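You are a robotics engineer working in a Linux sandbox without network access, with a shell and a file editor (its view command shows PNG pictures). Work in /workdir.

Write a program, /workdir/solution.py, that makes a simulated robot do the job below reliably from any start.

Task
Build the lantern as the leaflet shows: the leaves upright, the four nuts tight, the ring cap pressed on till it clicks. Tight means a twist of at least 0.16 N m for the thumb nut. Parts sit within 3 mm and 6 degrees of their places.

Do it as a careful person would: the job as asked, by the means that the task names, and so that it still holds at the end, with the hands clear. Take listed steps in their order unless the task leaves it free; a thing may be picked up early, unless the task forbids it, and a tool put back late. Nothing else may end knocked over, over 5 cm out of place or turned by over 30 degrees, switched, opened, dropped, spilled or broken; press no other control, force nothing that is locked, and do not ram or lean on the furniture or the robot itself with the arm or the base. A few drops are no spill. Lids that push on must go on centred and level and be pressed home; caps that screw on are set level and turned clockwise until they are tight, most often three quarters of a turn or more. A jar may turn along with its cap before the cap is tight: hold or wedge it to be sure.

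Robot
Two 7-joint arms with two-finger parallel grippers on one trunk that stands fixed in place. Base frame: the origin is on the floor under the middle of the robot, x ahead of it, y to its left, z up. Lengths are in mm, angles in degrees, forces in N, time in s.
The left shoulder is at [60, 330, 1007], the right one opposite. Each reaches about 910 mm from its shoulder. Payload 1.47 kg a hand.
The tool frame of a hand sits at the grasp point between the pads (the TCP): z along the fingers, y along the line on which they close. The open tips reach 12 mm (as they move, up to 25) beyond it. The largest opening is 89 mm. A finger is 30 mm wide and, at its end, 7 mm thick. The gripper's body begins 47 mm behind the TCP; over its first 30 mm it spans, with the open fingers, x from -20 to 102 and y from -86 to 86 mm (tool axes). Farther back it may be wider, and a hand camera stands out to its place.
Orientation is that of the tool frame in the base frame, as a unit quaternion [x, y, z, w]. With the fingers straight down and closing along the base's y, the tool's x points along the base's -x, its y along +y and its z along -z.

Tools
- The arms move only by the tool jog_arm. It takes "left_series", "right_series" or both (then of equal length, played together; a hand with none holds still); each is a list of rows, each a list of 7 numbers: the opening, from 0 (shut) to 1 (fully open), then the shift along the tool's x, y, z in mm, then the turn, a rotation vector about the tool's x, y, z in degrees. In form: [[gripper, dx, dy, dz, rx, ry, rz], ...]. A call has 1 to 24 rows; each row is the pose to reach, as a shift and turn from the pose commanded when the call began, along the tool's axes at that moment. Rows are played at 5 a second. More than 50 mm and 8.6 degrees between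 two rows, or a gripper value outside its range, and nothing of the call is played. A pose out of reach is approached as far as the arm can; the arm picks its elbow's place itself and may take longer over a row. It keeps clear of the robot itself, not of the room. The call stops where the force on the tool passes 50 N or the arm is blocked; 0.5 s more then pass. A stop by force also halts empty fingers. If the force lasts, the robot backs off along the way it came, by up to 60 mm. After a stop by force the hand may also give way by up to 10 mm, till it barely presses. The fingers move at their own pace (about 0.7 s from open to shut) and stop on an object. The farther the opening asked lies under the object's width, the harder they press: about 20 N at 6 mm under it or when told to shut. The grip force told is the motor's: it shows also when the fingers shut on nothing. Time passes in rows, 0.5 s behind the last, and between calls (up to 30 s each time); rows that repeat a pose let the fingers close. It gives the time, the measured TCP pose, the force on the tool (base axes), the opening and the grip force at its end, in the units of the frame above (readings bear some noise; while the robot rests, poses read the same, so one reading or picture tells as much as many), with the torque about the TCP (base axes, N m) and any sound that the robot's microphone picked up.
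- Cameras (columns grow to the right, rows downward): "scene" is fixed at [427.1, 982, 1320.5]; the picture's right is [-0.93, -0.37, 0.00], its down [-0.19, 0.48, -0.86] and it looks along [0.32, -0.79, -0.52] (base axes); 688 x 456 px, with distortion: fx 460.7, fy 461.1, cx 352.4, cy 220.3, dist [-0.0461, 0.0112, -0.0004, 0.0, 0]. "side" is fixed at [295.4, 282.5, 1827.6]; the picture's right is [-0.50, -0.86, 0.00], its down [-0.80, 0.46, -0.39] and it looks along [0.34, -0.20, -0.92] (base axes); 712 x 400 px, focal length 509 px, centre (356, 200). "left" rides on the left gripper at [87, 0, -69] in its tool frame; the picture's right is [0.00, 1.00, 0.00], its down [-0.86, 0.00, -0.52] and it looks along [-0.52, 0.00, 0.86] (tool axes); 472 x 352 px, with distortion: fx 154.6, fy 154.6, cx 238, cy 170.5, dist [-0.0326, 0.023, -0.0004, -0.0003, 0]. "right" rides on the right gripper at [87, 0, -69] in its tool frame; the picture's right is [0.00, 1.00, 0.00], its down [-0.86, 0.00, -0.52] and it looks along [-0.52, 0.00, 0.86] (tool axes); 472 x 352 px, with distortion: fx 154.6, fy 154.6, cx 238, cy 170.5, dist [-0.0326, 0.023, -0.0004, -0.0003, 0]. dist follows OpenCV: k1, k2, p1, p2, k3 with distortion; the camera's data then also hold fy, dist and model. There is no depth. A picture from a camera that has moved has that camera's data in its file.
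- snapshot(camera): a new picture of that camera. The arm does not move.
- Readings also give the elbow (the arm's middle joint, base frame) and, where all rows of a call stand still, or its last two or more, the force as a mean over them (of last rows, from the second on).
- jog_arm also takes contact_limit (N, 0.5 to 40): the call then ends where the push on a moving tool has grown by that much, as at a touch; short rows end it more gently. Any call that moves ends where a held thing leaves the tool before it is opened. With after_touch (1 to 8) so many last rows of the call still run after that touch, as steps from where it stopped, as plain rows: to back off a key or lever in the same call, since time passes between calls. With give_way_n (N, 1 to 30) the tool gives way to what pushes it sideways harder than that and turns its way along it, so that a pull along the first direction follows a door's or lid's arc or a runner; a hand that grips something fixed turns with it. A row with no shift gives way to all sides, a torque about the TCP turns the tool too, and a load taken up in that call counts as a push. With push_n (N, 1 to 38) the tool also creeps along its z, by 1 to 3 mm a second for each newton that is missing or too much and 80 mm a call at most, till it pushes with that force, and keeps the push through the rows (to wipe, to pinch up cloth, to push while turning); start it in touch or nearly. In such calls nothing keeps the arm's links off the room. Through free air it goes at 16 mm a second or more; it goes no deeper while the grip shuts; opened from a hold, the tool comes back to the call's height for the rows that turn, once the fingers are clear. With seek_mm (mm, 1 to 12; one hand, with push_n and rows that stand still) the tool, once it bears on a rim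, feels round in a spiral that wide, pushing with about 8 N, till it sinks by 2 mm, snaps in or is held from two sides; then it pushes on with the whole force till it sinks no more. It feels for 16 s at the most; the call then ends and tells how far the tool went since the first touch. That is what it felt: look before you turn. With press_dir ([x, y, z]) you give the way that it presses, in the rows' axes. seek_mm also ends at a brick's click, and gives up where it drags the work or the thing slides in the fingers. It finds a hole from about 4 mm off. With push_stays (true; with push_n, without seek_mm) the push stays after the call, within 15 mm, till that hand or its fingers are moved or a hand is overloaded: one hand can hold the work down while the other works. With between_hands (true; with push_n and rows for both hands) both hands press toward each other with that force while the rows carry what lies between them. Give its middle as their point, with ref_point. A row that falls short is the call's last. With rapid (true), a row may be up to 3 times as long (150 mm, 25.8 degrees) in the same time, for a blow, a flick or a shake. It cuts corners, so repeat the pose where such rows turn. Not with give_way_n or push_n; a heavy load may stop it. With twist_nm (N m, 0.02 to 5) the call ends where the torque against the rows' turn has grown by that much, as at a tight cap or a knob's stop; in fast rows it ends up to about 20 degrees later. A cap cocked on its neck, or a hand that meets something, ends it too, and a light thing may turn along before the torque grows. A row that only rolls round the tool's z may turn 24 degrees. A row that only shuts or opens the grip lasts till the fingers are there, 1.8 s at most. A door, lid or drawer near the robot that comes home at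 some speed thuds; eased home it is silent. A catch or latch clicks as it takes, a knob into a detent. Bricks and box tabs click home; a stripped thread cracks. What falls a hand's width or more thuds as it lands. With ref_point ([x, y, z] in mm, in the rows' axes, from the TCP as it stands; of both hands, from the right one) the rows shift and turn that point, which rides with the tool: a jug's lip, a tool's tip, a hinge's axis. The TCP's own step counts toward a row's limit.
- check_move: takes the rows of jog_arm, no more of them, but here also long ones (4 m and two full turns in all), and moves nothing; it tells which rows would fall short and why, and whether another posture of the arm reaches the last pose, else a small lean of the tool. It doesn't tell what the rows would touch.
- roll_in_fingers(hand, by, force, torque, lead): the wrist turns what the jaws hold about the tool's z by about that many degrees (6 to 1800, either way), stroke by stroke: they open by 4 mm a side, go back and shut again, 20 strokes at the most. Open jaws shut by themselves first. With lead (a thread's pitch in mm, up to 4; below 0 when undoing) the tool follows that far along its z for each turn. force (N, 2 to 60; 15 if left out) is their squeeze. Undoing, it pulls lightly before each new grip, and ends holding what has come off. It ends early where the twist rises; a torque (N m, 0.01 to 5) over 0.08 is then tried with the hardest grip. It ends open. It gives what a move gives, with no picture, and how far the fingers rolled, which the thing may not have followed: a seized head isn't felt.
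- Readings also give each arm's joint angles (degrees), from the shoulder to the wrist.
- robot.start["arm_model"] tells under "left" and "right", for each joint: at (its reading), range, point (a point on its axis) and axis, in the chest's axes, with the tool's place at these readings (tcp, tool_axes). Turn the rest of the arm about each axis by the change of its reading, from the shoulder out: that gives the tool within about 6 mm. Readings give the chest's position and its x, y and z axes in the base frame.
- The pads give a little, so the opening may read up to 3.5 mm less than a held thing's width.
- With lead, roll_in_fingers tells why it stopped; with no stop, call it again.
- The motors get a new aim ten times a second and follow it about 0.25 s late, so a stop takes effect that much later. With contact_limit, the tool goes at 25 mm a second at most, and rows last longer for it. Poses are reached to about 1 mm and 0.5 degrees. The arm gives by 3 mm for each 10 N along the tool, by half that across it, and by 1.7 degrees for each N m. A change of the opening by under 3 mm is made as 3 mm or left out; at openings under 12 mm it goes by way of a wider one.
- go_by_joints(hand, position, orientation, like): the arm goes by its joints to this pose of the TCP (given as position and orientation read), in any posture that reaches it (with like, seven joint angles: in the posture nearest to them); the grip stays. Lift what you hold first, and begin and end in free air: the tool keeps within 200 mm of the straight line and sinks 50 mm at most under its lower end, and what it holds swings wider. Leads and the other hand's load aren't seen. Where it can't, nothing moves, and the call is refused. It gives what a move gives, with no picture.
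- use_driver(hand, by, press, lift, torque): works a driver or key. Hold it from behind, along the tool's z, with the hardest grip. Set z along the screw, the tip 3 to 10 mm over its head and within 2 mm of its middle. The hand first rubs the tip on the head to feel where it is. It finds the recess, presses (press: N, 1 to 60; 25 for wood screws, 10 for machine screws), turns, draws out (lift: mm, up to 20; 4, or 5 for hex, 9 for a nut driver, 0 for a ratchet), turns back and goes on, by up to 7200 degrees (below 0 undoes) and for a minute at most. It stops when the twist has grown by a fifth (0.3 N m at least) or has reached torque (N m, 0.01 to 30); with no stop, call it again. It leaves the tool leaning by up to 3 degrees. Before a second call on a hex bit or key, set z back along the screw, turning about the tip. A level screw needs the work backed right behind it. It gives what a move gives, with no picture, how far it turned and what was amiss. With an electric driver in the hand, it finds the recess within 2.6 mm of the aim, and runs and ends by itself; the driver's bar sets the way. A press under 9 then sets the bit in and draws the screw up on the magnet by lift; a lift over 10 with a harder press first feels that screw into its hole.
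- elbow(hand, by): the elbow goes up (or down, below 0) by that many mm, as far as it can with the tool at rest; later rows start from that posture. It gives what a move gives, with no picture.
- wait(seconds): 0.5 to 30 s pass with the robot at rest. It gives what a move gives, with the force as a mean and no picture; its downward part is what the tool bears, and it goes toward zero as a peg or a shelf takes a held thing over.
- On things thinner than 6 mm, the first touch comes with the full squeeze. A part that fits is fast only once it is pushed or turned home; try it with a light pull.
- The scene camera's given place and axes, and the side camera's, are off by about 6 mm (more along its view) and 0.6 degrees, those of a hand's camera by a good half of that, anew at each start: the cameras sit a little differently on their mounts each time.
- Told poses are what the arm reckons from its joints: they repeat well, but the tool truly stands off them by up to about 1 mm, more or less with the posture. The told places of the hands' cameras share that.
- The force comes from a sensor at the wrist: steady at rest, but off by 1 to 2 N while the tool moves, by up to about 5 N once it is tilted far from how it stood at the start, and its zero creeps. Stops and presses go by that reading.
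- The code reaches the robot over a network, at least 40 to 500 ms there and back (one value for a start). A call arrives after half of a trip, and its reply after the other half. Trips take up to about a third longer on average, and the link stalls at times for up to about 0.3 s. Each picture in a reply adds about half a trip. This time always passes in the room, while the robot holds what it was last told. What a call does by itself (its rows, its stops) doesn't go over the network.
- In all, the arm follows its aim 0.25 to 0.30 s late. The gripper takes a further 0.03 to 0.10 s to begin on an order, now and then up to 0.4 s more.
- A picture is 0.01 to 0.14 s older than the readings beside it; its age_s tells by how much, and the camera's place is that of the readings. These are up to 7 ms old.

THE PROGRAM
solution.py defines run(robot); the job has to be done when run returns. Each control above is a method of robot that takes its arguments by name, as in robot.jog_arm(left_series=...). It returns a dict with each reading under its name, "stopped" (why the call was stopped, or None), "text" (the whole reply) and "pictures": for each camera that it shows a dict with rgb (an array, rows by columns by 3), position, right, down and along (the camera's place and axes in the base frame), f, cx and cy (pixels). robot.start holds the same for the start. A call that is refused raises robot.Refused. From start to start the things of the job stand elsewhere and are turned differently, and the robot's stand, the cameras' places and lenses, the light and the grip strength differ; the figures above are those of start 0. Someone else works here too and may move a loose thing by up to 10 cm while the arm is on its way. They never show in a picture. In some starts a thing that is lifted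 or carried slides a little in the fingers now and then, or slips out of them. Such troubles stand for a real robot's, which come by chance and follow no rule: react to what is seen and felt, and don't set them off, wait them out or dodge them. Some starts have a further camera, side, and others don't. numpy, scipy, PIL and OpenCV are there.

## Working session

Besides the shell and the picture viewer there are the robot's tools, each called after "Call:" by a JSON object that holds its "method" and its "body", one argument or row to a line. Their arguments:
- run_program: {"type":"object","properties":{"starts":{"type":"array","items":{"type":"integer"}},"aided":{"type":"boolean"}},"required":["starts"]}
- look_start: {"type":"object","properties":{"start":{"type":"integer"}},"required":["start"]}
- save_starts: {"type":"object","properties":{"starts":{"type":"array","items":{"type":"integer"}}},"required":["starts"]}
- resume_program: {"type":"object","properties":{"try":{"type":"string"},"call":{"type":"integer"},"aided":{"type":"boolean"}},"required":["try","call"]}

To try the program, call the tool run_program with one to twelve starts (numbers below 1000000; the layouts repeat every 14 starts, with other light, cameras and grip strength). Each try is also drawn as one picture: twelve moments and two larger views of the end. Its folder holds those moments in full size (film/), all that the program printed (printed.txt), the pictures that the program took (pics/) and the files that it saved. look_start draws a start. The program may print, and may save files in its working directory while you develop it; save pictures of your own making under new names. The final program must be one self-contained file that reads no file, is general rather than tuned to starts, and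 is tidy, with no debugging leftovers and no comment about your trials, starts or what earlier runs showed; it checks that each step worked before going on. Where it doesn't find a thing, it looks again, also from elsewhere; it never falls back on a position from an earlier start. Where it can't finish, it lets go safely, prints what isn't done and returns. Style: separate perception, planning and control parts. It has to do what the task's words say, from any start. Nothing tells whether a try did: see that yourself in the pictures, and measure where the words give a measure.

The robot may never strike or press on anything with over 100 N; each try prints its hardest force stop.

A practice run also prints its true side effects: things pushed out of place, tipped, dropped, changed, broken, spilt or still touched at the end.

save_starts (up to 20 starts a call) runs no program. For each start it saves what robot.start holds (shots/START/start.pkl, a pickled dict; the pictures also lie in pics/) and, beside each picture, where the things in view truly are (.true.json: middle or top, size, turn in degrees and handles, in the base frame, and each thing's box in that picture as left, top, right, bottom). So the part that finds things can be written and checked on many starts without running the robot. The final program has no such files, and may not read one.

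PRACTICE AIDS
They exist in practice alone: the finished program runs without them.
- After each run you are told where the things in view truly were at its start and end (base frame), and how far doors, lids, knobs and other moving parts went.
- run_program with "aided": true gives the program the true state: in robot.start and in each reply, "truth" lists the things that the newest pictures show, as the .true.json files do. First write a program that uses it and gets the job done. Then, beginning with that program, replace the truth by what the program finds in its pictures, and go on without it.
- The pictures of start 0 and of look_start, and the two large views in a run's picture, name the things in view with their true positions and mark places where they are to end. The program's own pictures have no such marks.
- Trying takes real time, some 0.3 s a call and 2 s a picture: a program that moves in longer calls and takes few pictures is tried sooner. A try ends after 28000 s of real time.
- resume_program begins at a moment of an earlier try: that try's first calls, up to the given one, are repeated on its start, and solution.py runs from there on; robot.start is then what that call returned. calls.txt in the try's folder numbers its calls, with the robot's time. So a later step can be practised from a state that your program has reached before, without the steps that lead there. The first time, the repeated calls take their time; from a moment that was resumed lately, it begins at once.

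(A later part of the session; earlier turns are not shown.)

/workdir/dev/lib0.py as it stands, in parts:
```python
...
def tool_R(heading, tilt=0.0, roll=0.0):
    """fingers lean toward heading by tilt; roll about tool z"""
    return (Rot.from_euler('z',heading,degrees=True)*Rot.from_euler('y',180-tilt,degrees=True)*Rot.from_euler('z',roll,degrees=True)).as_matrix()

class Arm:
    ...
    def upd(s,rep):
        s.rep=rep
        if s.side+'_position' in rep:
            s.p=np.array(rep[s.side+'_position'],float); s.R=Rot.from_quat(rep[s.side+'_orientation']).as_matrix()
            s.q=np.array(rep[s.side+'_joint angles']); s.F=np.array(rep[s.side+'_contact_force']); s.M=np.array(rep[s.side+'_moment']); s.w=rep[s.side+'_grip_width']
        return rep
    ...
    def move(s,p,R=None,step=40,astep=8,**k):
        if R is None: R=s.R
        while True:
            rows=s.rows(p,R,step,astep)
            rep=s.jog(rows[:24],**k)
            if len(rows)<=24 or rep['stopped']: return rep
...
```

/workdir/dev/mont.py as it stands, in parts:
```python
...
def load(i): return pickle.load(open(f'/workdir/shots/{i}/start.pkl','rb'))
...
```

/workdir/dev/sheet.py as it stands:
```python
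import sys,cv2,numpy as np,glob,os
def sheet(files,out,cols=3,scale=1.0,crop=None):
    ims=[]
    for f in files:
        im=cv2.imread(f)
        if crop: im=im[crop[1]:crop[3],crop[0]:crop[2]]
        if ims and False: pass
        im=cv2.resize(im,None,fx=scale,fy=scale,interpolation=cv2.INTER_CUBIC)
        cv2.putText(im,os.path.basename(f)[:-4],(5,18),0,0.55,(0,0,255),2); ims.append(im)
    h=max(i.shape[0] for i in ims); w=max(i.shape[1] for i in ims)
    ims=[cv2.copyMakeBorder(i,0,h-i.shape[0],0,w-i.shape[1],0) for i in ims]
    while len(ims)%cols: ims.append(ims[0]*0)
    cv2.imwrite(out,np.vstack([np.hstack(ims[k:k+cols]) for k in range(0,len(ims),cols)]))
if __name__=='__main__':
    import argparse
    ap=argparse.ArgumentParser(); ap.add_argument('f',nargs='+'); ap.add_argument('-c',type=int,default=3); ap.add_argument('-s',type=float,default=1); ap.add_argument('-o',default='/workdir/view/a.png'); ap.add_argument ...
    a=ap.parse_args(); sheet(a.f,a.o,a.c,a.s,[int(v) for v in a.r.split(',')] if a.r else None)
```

View /workdir/view/a.png

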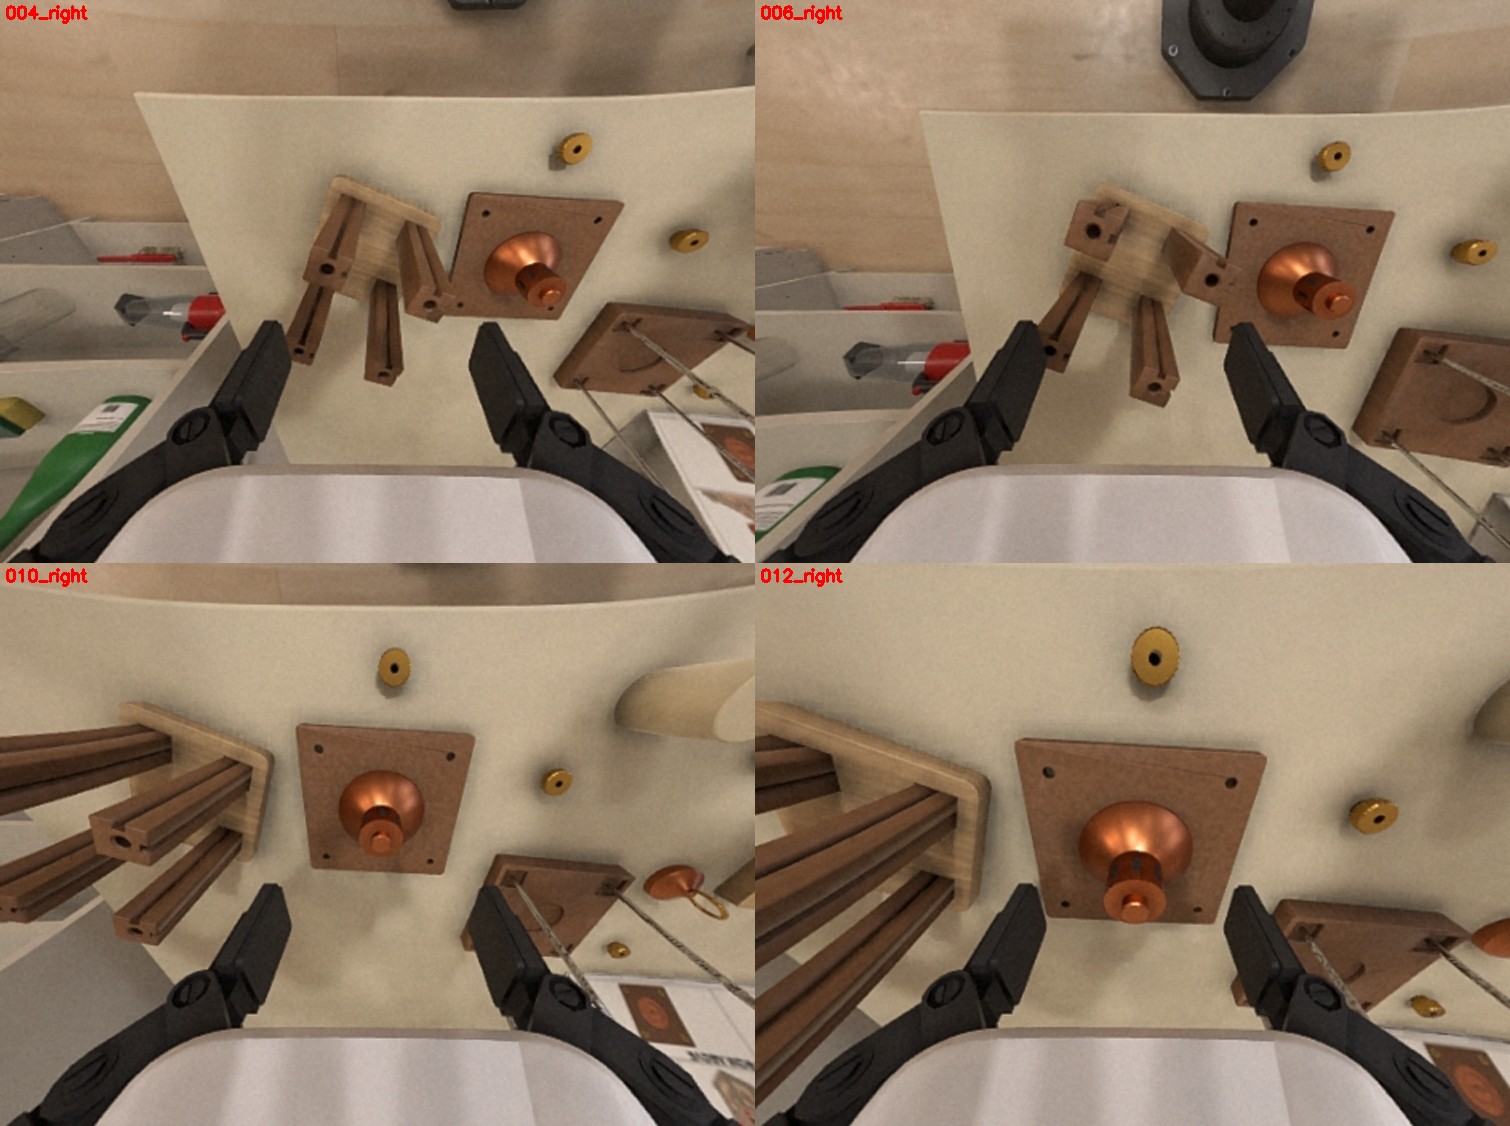

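View /workdir/view/b.png

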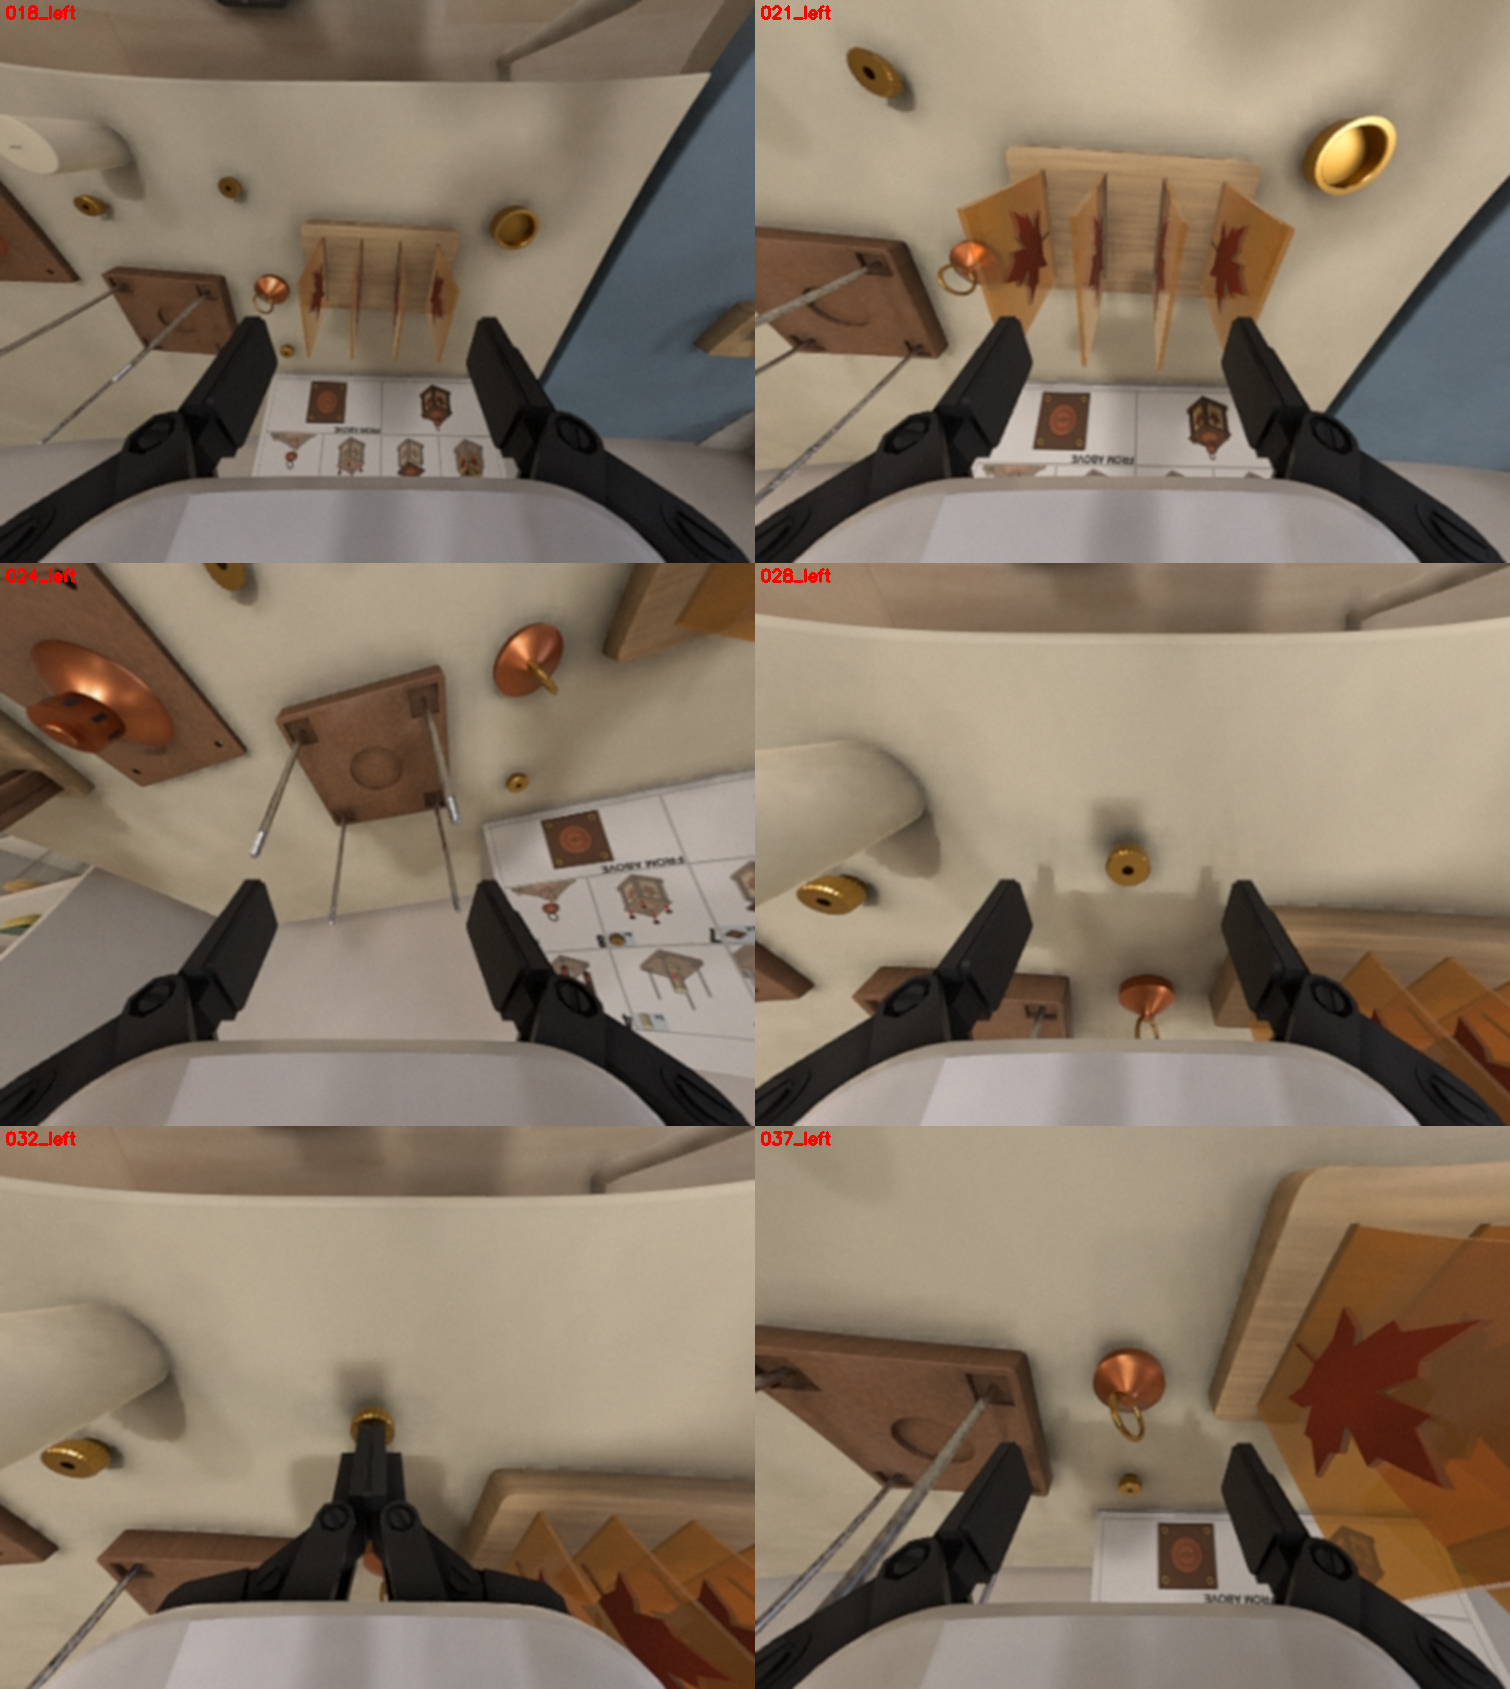

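```bash
cd /workdir; cat > dev/kin0.py <<'EOF'
def rot_axis(a,t):
    x,y,z=a; c,s=np.cos(t),np.sin(t); C=1-c
    return np.array([[c+x*x*C,x*y*C-z*s,x*z*C+y*s],[y*x*C+z*s,c+y*y*C,y*z*C-x*s],[z*x*C-y*s,z*y*C+x*s,c+z*z*C]])
class Kin:
    def __init__(s,start,side):
        m=start['arm_model'][side]; C=np.array(start['chest axes']).T; o=np.array(start['chest position'])
        s.at=np.array(m['at']); s.lo,s.hi=np.array(m['range']).T
        s.pt=np.array(m['point'])@C.T+o; s.ax=np.array(m['axis'])@C.T; s.ax/=np.linalg.norm(s.ax,axis=1)[:,None]
        s.tcp=C@np.array(m['tcp'])+o; s.R0=C@np.array(m['tool_axes']).T
    def fk(s,q):
        R=np.eye(3); t=np.zeros(3); P=[];A=[]
        for p,a,d in zip(s.pt,s.ax,np.radians(q-s.at)):
            P.append(R@p+t); A.append(R@a)
            Q=rot_axis(a,d); t=t+R@(p-Q@p); R=R@Q
        return R@s.tcp+t,R@s.R0,np.array(P),np.array(A)
    def ik(s,p,R,q0,pref=None,it=60):
        q=np.array(q0,float)
        for i in range(it):
            x,Rq,P,A=s.fk(q)
            e=np.r_[(p-x)/300,Rot.from_matrix(R@Rq.T).as_rotvec()]
            J=np.vstack([np.cross(A,x-P).T/300,A.T])
            Ji=J.T@np.linalg.inv(J@J.T+1e-4*np.eye(6))
            dq=Ji@e
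            if pref is not None and i<it-10:
                g=np.zeros(7); g[2]=np.radians(pref-q[2])*0.5
                dq+=g-Ji@(J@g)
            dq*=min(1,0.4/max(1e-9,np.abs(dq).max()))
            q=np.clip(q+np.degrees(dq),s.lo+1,s.hi-1)
            if np.abs(dq).max()<1e-4: break
        x,Rq,_,_=s.fk(q)
        return q,np.linalg.norm(p-x)+3*np.linalg.norm(Rot.from_matrix(R@Rq.T).as_rotvec(degrees=True))
EOF
cat dev/lib0.py dev/kin0.py > /tmp/t.py; cat >> /tmp/t.py <<'EOF'
np.set_printoptions(precision=1,suppress=True,linewidth=200)
st=pickle.load(open('shots/0/start.pkl','rb'))
for side,sg in (('left',1),('right',-1)):
    k=Kin(st,side)
    x,R,P,A=k.fk(np.array([0,0,0,90,0,90,0.])); print(side,x,'\n',R,'\n',P,'\n',A)
    x,R,P,A=k.fk(np.array([0,0,0,0,0,0,0.])); print(side,x,'\n',R,'\n',P,'\n',A)
k=Kin(st,'right')
print(k.fk(np.array([146.8, -48.0, -123.3, 76.4, -33.9, 89.7, -157.1]))[0],[625.3, -300.0, 900.5])
for z in (755,800,850,900,950,1000,1050):
    row=[]
    for tilt in (-20,-10,0,10,20,30,45,60):
        q=np.array([0,0,0,90,0,90,0.]); best=0
        for r in range(500,950,5):
            q,e=k.ik(np.array([60+r,-330,z]),tool_R(0,tilt,180),q,0)
            if e<0.5: best=r; qb=q
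            else: break
        row.append(best)
    print(z,row,qb)
EOF
python3 /tmp/t.py
```

```text
left [ 530.7  330.1 1130.8] 
 [[ 1.  0.  0.]
 [ 0. -1. -0.]
 [ 0.  0. -1.]] 
 [[  59.7  330.  1007. ]
 [  59.7  330.  1007. ]
 [  59.6  330.  1300. ]
 [ 112.2  330.  1300. ]
 [ 454.7  330.2 1377.6]
 [ 454.7  330.2 1377.6]
 [ 530.7  330.2 1280.6]] 
 [[ 0.  0. -1.]
 [-0.  1.  0.]
 [ 0.  0. -1.]
 [-0.  1.  0.]
 [-1. -0. -0.]
 [-0.  1. -0.]
 [-0.  0.  1.]]
left [ -41.4  329.9 1889.3] 
 [[-1.  0. -0.]
 [-0. -1. -0.]
 [-0. -0.  1.]] 
 [[  59.7  330.  1007. ]
 [  59.7  330.  1007. ]
 [  59.6  330.  1300. ]
 [ 112.2  330.  1300. ]
 [  34.6  330.  1642.5]
 [  34.6  330.  1642.5]
 [ -41.4  330.  1739.5]] 
 [[ 0.  0. -1.]
 [-0.  1.  0.]
 [ 0.  0. -1.]
 [-0.  1.  0.]
 [ 0.  0. -1.]
 [-0.  1.  0.]
 [ 0.  0. -1.]]
right [ 531.  -329.7 1130.7] 
 [[ 1.  0. -0.]
 [ 0. -1.  0.]
 [-0. -0. -1.]] 
 [[  59.9 -330.  1007. ]
 [  59.9 -330.  1007. ]
 [  60.  -330.  1299.9]
 [ 112.5 -330.  1300. ]
 [ 455.  -329.8 1377.4]
 [ 455.  -329.8 1377.4]
 [ 531.  -329.8 1280.5]] 
 [[ 0.  0.  1.]
 [-0.  1.  0.]
 [ 0.  0.  1.]
 [-0.  1.  0.]
 [ 1.  0. -0.]
 [-0.  1.  0.]
 [-0.  0. -1.]]
right [ -40.9 -330.  1889.2] 
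 [[-1.  0.  0.]
 [-0. -1. -0.]
 [ 0. -0.  1.]] 
 [[  59.9 -330.  1007. ]
 [  59.9 -330.  1007. ]
 [  60.  -330.  1299.9]
 [ 112.5 -330.  1300. ]
 [  35.  -330.  1642.5]
 [  35.  -330.  1642.5]
 [ -40.9 -330.  1739.4]] 
 [[ 0.  0.  1.]
 [-0.  1.  0.]
 [ 0.  0.  1.]
 [-0.  1.  0.]
 [ 0. -0.  1.]
 [-0.  1.  0.]
 [ 0. -0.  1.]]
[ 624.8 -299.8  901.2] [625.3, -300.0, 900.5]
755 [635, 680, 725, 765, 800, 830, 860, 870] [-0.  94.7  0.  27.7 -0.  -2.4  0. ]
800 [630, 675, 720, 765, 805, 835, 870, 880] [-0.  87.3  0.  33.8 -0.  -1.1  0. ]
850 [625, 670, 715, 760, 800, 835, 875, 890] [-0.  83.   0.  33.4 -0.   3.6  0. ]
900 [615, 660, 710, 755, 795, 830, 875, 895] [-0.  77.7  0.  34.9 -0.   7.4 -0. ]
950 [600, 645, 695, 740, 785, 825, 870, 900] [-0.  77.5  0.  27.   0.  15.4 -0. ]
1000 [585, 630, 675, 725, 770, 815, 865, 895] [-0.  68.9  0.  34.7  0.  16.3 -0. ]
1050 [560, 605, 655, 705, 755, 800, 855, 890] [-0.  65.4 -0.  33.1  0.  21.5 -0. ]
```

```bash
cd /workdir; cat > dev/util0.py <<'EOF'
np.set_printoptions(precision=1,suppress=True,linewidth=200)
def cam_pose(cam_p,target,up_hint):
    """tool pose that puts the camera at cam_p looking at target; picture 'down' near up_hint"""
    a=np.array(target,float)-cam_p; a/=np.linalg.norm(a)
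    d=np.array(up_hint,float); d-=a*(a@d); d/=np.linalg.norm(d); r=np.cross(d,a)
    Ct=np.array([[0,1,0],[-0.8554,0,-0.518],[-0.518,0,0.8554]]).T
    R=np.array([r,d,a]).T@Ct.T
    u,_,v=np.linalg.svd(R); R=u@v
    return np.array(cam_p,float)-R@np.array([87,0,-69.]),R
def natural(k,p,R,side):
    p=np.array(p,float); sg=1 if side=='right' else -1
    h=np.degrees(np.arctan2(p[1]-k.pt[0][1],p[0]-k.pt[0][0])); best=None
    for j7 in (0,100,-100):
        q,e=k.ik(p,R,[sg*h,20,0,80,0,70,j7],0)
        if best is None or e<best[1]-0.1: best=(q,e)
    return best
def show(a,tag=''):
    print(tag,a.side,'t',a.rep['t'],a.p,'q',a.q,'F',a.F,'M',np.round(a.M*100)/100*100,'w',a.w,a.rep.get(a.side+'_gripper_force'),a.rep['stopped'])
EOF
cat dev/lib0.py dev/kin0.py dev/util0.py > solution.py; cat >> solution.py <<'EOF'
def run(robot):
    L=Arm(robot,'left'); R=Arm(robot,'right'); K={'left':Kin(robot.start,'left'),'right':Kin(robot.start,'right')}
    log=[]
    def snap(a):
        rep=robot.snapshot(camera=a.side); a.upd(rep); log.append((a.side,a.p,a.R,a.w,rep['pictures'][a.side]))
    def go(a,p,Rm):
        q,e=natural(K[a.side],p,Rm,a.side)
        try: a.go(p,Rm,q)
        except robot.Refused as ex: print('refused',ex)
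        print('like',q,e); show(a)
    go(L,[400,420,1050],tool_R(0,0,180))
    go(R,[480,-300,1020],tool_R(0,0,180))
    for p,Rm in [([560,-320,930],tool_R(0,20,180)),([600,-320,900],tool_R(0,10,130)),([600,-320,900],tool_R(0,0,230)),([600,-320,900],tool_R(0,0,290)),([600,-320,900],tool_R(0,0,180)),([600,-320,900],tool_R(0,0,70)),([600,-250,930],tool_R(0,0,150)),
                 ([600,-131,900],tool_R(20,20,180)),([620,-131,850],tool_R(0,30,180)),([620,-131,850],tool_R(0,0,180)),([620,-131,850],tool_R(0,0,90)),([620,-131,850],tool_R(0,0,30)),([620,-131,950],tool_R(0,0,120)),
                 ([620,0,960],tool_R(20,20,180)),([740,50,940],tool_R(30,35,180)),([680,20,930],tool_R(30,55,180)),([600,0,960],tool_R(20,20,180))]:
        R.move(p,Rm); show(R); snap(R)
    R.move([450,-350,1020],tool_R(0,0,180))
    for p,Rm in [([600,380,950],tool_R(0,20,180)),([680,380,900],tool_R(0,25,180)),([680,380,900],tool_R(0,0,120)),([680,380,900],tool_R(0,0,240)),([630,500,930],tool_R(0,20,180)),([630,553,800],tool_R(0,25,180)),([630,553,790],tool_R(0,0,180)),([580,553,790],tool_R(0,50,180)),([600,553,950],tool_R(0,0,180)),
                 ([600,200,950],tool_R(0,20,180)),([581,206,790],tool_R(0,25,180)),([581,206,780],tool_R(0,0,180)),([581,180,860],tool_R(0,0,180)),([540,83,850],tool_R(0,20,180)),([540,83,850],tool_R(0,0,140)),([600,150,960],tool_R(-20,20,180)),([760,90,950],tool_R(-20,30,180)),([732,220,950],tool_R(-10,25,180)),([732,215,830],tool_R(0,25,180)),([700,215,960],tool_R(0,25,180))]:
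        L.move(p,Rm); show(L); snap(L)
    pickle.dump(log,open('log.pkl','wb'))
EOF
```

```text
(no output)
```

Call:
{"method": "run_program", "body": {
  "starts": [0],
  "aided": true
}}

```text
start 0: the program ran to its end; ended at 94 s after 77 calls; force stops 0; side effects: none; picture: runs/003_start0/film.png
truly, at the start (base frame, mm): lantern base middle [777.0, 70.0, 822.0], turned 174.0 degrees; candle dish middle [630.0, 553.0, 750.0], turned 82.0 degrees; lantern candle middle [540.0, 83.0, 778.0], turned -55.0 degrees; corner post middle [597.0, -260.0, 808.0], turned 68.0 degrees; leaf pane middle [697.0, 452.0, 805.0], turned -3.0 degrees; corner post middle [572.0, -321.0, 808.0], turned 68.0 degrees; leaf pane middle [694.0, 404.0, 805.0], turned -3.0 degrees; corner post middle [665.0, -288.0, 808.0], turned 68.0 degrees; leaf pane middle [691.0, 356.0, 805.0], turned -3.0 degrees; corner post middle [641.0, -349.0, 808.0], turned 68.0 degrees; leaf pane middle [688.0, 308.0, 805.0], turned -3.0 degrees; lantern roof middle [638.0, -131.0, 774.0], turned -93.0 degrees; ring cap middle [732.0, 220.0, 767.0], turned 34.0 degrees; thumb nut middle [860.0, 219.0, 748.0], turned -4.0 degrees; thumb nut middle [581.0, 206.0, 748.0], turned 79.0 degrees; thumb nut middle [605.0, 32.0, 748.0], turned 179.0 degrees
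truly, at the end (base frame, mm): lantern base middle [777.0, 70.0, 822.0], turned 174.0 degrees; candle dish middle [630.0, 553.0, 750.0], turned 82.0 degrees; lantern candle middle [540.0, 83.0, 778.0], turned -55.0 degrees; corner post middle [597.0, -260.0, 808.0], turned 68.0 degrees; leaf pane middle [697.0, 452.0, 805.0], turned -3.0 degrees; corner post middle [572.0, -321.0, 808.0], turned 68.0 degrees; leaf pane middle [694.0, 404.0, 805.0], turned -3.0 degrees; corner post middle [665.0, -288.0, 808.0], turned 68.0 degrees; leaf pane middle [691.0, 356.0, 805.0], turned -3.0 degrees; corner post middle [641.0, -349.0, 808.0], turned 68.0 degrees; leaf pane middle [688.0, 308.0, 805.0], turned -3.0 degrees; lantern roof middle [638.0, -131.0, 774.0], turned -93.0 degrees; ring cap middle [732.0, 220.0, 767.0], turned 34.0 degrees; thumb nut middle [860.0, 219.0, 748.0], turned -4.0 degrees; thumb nut middle [581.0, 206.0, 748.0], turned 79.0 degrees; thumb nut middle [605.0, 32.0, 748.0], turned 179.0 degrees
.8 123.8   3.2  33.7  -7.8] F [ 0.2 -0.4  0.6] M [6. 4. 3.] w 88.8 0.0 None
 left t 52.8 [679.8 380.4 899.6] q [ -8.5  19.1   3.7 113.5   2.   22.7  -7.1] F [0.2 0.  0.1] M [1. 4. 1.] w 88.8 0.0 None
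 left t 55.3 [679.8 379.8 900.2] q [ 2.1 33.  -8.9 82.8  5.5 64.4 52.2] F [-0.1 -0.3  0. ] M [ 4. -1.  0.] w 88.8 0.1 None
 left t 59.4 [679.7 380.3 899.7] q [-13.2  33.5  11.4  82.4  -6.9  64.9 -60.8] F [ 0.1  0.  -0.4] M [-1.  2. -1.] w 88.8 0.2 None
 left t 61.7 [629.9 499.6 930.4] q [-20.7  13.7   2.8 112.6   9.7  35.  -25. ] F [ 0.2 -0.4 -0.2] M [5. 2. 3.] w 88.8 0.1 None
 left t 63.2 [630.6 554.1 801.1] q [-30.9  29.8   9.7 115.3  21.2  13.3 -43.5] F [ 0.3 -0.5 -0.1] M [6. 3. 4.] w 88.8 0.1 None
 left t 64.8 [629.3 553.2 789.9] q [-16.5  39.2  -5.9  91.8   4.6  49.2 -23.9] F [ 0.  -0.1 -0.1] M [1. 1. 1.] w 88.8 0.0 None
 left t 67.7 [581.5 551.9 789.5] q [-86.2  56.1  62.8 136.1  17.9 -28.5 -73.8] F [ 0.5 -0.2  0.1] M [2. 8. 3.] w 88.8 0.0 None
 left t 70.6 [598.5 553.7 949. ] q [-28.1  22.7   6.7  90.3  -2.7  67.1 -20.8] F [-0.3 -0.6 -0.2] M [ 7. -4.  1.] w 88.8 0.0 None
 left t 73.4 [600.6 200.5 949.2] q [ -4.3   5.8  19.5 120.1 -12.1  35.9  23.3] F [ 0.3  0.1 -0.6] M [ 2.  1. -1.] w 88.8 0.2 None
 left t 75.9 [581.  205.4 791.4] q [  7.9  20.8   1.3 130.7 -49.6   5.7  57.5] F [-0.3  0.  -0.4] M [ 0. -6.  1.] w 88.8 0.0 None
 left t 77.5 [581.1 205.9 780.4] q [ -9.9  30.1  24.7 112.6 -18.5  41.   26. ] F [ 0.3  0.  -0.1] M [ 2.  5. -1.] w 88.8 0.0 None
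 left t 79.7 [581.  179.5 859.1] q [ -9.1  22.9  27.9 108.6 -13.4  51.6  25.3] F [-0.1  0.   0.1] M [-1.  0.  1.] w 88.8 0.0 None
 left t 81.2 [539.5  83.1 850.3] q [  5.9  14.7  22.8 126.2 -34.7  26.2  56.7] F [ 0.2 -0.1  0. ] M [3. 4. 1.] w 88.8 0.1 None
 left t 83.1 [540.6  82.9 850.2] q [  6.4  22.7  22.8 109.5 -11.2  50.   74.9] F [ 0.2 -0.2  0.1] M [2. 4. 1.] w 88.8 0.1 None
 left t 85.5 [600.2 150.5 959.9] q [-12.4   7.7  31.6 117.2  -6.3  36.3   2.6] F [0.  0.1 0.1] M [-1.  2.  1.] w 88.8 0.0 None
 left t 87.3 [760.4  90.2 949.4] q [  1.2  37.8  23.5  81.2 -21.5  35.   11. ] F [-0.1 -0.2  0.1] M [ 1. -1.  3.] w 88.8 0.0 None
 left t 89.6 [731.1 218.8 949.6] q [-11.1  27.2  24.1  95.3 -17.5  35.   10.8] F [ 0.2 -0.2  0.2] M [4. 6. 2.] w 88.8 0.1 None
 left t 91.8 [732.3 216.4 830.7] q [ -0.6  36.9  11.6  98.2 -26.9  22.7  29.9] F [ 0.5 -0.2  0.2] M [3. 8. 2.] w 88.8 0.0 None
 left t 94.1 [699.7 214.4 959.2] q [ -4.4  20.3  17.5 101.9 -18.4  35.3  23.9] F [0.1 0.  0.1] M [1. 3. 1.] w 88.8 0.0 None
```

```bash
cd /workdir; head -22 runs/003_start0/printed.txt; P=runs/003_start0/pics; ls $P | grep png | tr '\n' ' '; python3 dev/sheet.py $(ls $P/*_right.png | sed -n '2p;3p;5p;6p;10p;11p;16p;17p;14p') -c 3 -s 1.2
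```

```text
like [-14.8 -24.8   0.  127.2   0.   77.5 -14.8] 4.916032811737981e-06
 left t 3.3 [ 399.9  420.1 1050. ] q [-14.  -24.8  -0.7 127.3  -0.2  77.6 -14.7] F [ 0.  -0.3  0. ] M [5. 0. 0.] w 88.8 0.1 None
like [  4.1 -10.9  -0.  119.9  -0.   71.1   4.1] 3.204987873716776e-06
 right t 7.0 [ 480.  -299.9 1019.7] q [  4.7 -10.9  -0.4 119.9  -0.2  71.1   4.3] F [-0.2 -0.3  0. ] M [ 4. -3.  0.] w 88.8 0.1 None
 right t 8.5 [ 559.3 -320.4  929.9] q [  3.3  -3.4  -2.1 134.4  -0.9  29.2   1.8] F [-0.5 -0.7 -0.1] M [ 9. -7.  2.] w 88.8 0.0 None
 right t 10.7 [ 600.7 -319.2  900.1] q [  2.   11.   -0.8 118.   -0.2  40.8 -48.7] F [-0.4 -0.5 -0.1] M [ 6. -6.  1.] w 88.8 0.1 None
 right t 14.0 [ 600.6 -320.   900.5] q [ 11.3  17.2 -11.3 106.6   4.   56.3  48.5] F [ 0.3  0.  -0.2] M [0. 4. 0.] w 88.8 0.0 None
 right t 16.3 [ 599.8 -320.4  899.4] q [ 17.9  18.  -18.7 106.4   6.8  56.8 106.4] F [ 0.  -0.1  0. ] M [1. 1. 0.] w 88.8 0.0 None
 right t 19.9 [ 600.2 -319.8  900.5] q [  5.2  17.1  -4.5 106.3   1.4  56.7   0.1] F [-0.2  0.1  0.2] M [-1. -2.  0.] w 88.8 0.1 None
 right t 23.4 [ 599.8 -320.   900.5] q [  -7.5   17.1    9.3  106.6   -3.1   56.5 -107.2] F [-0.2  0.   0.1] M [ 1. -3.  0.] w 88.8 0.0 None
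 right t 26.4 [ 600.6 -250.5  930. ] q [  6.   16.2   2.7 102.7  -0.8  60.9 -20.7] F [-0.3  0.1 -0.3] M [-2. -6.  0.] w 88.8 0.0 None
 right t 27.9 [ 598.8 -131.5  900. ] q [ 15.   12.6   5.3 120.   -2.5  27.8   2.2] F [ 0.  -1.1  0.4] M [12.  1.  4.] w 88.8 0.0 None
 right t 29.3 [ 620.9 -129.1  850.4] q [ 35.   20.8 -16.3 122.8 -28.1  10.   47.7] F [-0.7 -0.7  0.3] M [10. -8.  5.] w 88.8 0.1 None
 right t 31.0 [ 619.6 -131.7  849.3] q [17.1 30.6  2.8 95.  -1.5 54.4 20.2] F [-0.4  0.1 -0.2] M [-1. -4.  1.] w 88.8 0.0 None
 right t 34.1 [ 620.2 -130.8  850.1] q [  4.4  31.8  18.5  94.9 -12.2  55.  -62.9] F [-0.5 -0.2  0. ] M [ 3. -7.  0.] w 88.8 0.1 None
 right t 36.5 [ 620.2 -131.6  850.2] q [  -4.4   34.2   29.4   94.2  -19.1   56.8 -118.4] F [-0.1  0.1 -0.2] M [ 1. -1. -2.] w 88.8 0.1 None
 right t 39.6 [ 619.8 -129.7  950.5] q [  7.1  25.7  15.9  86.5  -7.4  68.7 -35.6] F [-0.4  0.   0.1] M [-1. -5. -1.] w 88.8 0.0 None
 right t 41.8 [619.4  -0.6 959.3] q [ 22.1  21.9  10.9  96.5 -11.4  42.7  18.4] F [-0.3 -0.9  0.4] M [11. -5.  3.] w 88.8 0.0 None
 right t 43.3 [740.   49.9 940.4] q [ 20.6  43.   11.9  74.7 -13.9  28.6   7. ] F [-0.2 -1.   0.6] M [10. -1.  6.] w 88.8 0.1 None
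 right t 44.8 [679.9  19.6 929.1] q [ 31.8  31.1  -6.5 110.8 -17.3 -17.8  17.1] F [-0.7 -1.8  0.2] M [13. -6. 13.] w 88.8 0.1 None
 right t 46.6 [599.7   0.7 960.7] q [ 27.1  18.5   6.1 101.1  -9.2  41.2  18.2] F [-0.3 -0.6  0.1] M [ 7. -5.  1.] w 88.8 0.0 None
 left t 51.2 [600.5 380.2 950. ] q [ -9.6   2.6   3.8 123.8   3.2  33.7  -7.8] F [ 0.2 -0.4  0.6] M [6. 4. 3.] w 88.8 0.0 None
000_left.png 000_right.png 000_scene.png 000_side.png 005_right.png 007_right.png 010_right.png 012_right.png 015_right.png 017_right.png 020_right.png 022_right.png 024_right.png 026_right.png 029_right.png 031_right.png 034_right.png 036_right.png 038_right.png 041_right.png 043_right.png 047_left.png 049_left.png 051_left.png 054_left.png 056_left.png 058_left.png 061_left.png 063_left.png 066_left.png 068_left.png 071_left.png 073_left.png 075_left.png 078_left.png 080_left.png 082_left.png 085_left.png 087_left.png 089_left.png 092_left.png 
```

View /workdir/view/a.png

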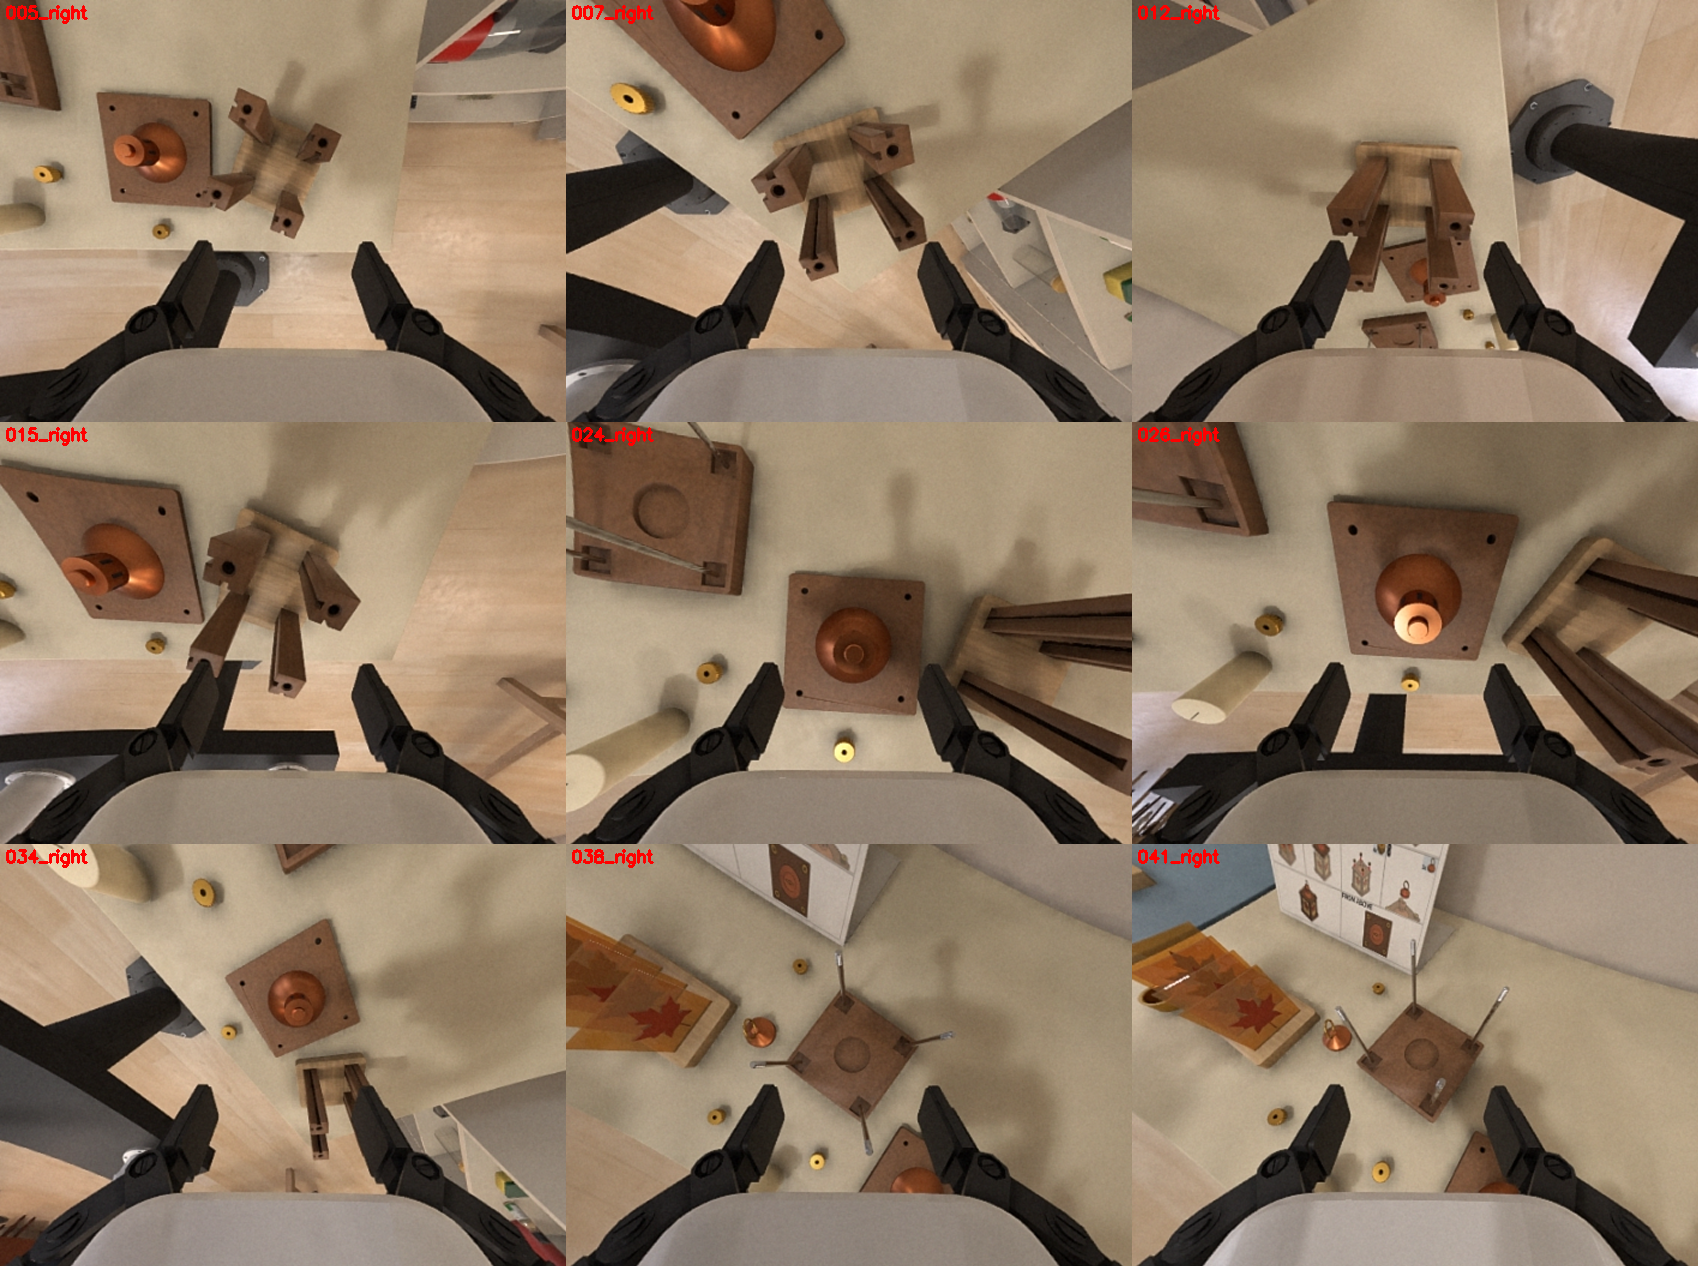

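```bash
cd /workdir; P=runs/003_start0/pics; cat > dev/crops.py <<'EOF'
import sys,cv2,numpy as np,os
def crops(items,out,size=420,cols=4):
    ims=[]
    for f,x,y,h in items:
        im=cv2.imread(f) if isinstance(f,str) else f[:,:,::-1]
        M=np.array([[size/(2*h),0,size/2-x*size/(2*h)],[0,size/(2*h),size/2-y*size/(2*h)]])
        im=cv2.warpAffine(im,M,(size,size),flags=cv2.INTER_CUBIC)
        im=(255*(im/255.)**0.75).astype(np.uint8)
        if isinstance(f,str): cv2.putText(im,os.path.basename(f)[:-4],(5,18),0,0.55,(0,0,255),1)
        ims.append(im)
    while len(ims)%cols: ims.append(ims[0]*0)
    cv2.imwrite(out,np.vstack([np.hstack(ims[k:k+cols]) for k in range(0,len(ims),cols)]))
EOF
python3 dev/sheet.py $P/049_left.png $P/051_left.png $P/058_left.png $P/063_left.png $P/071_left.png $P/078_left.png $P/080_left.png $P/085_left.png $P/089_left.png -c 3 -s 1.1
python3 -c "
import sys; sys.path.insert(0,'dev')
from crops import *
P='$P/'
crops([(P+'015_right.png',195,115,40),(P+'015_right.png',272,150,40),(P+'007_right.png',180,150,35),(P+'012_right.png',180,175,30),(P+'024_right.png',125,35,35),(P+'024_right.png',80,75,40),(P+'026_right.png',60,65,45),(P+'041_right.png',305,130,20),(P+'015_right.png',95,125,55),(P+'026_right.png',238,155,45),(P+'007_right.png',55,82,25),(P+'026_right.png',40,38+28,30)],'view/b.png',380)"
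```

```text
(no output)
```

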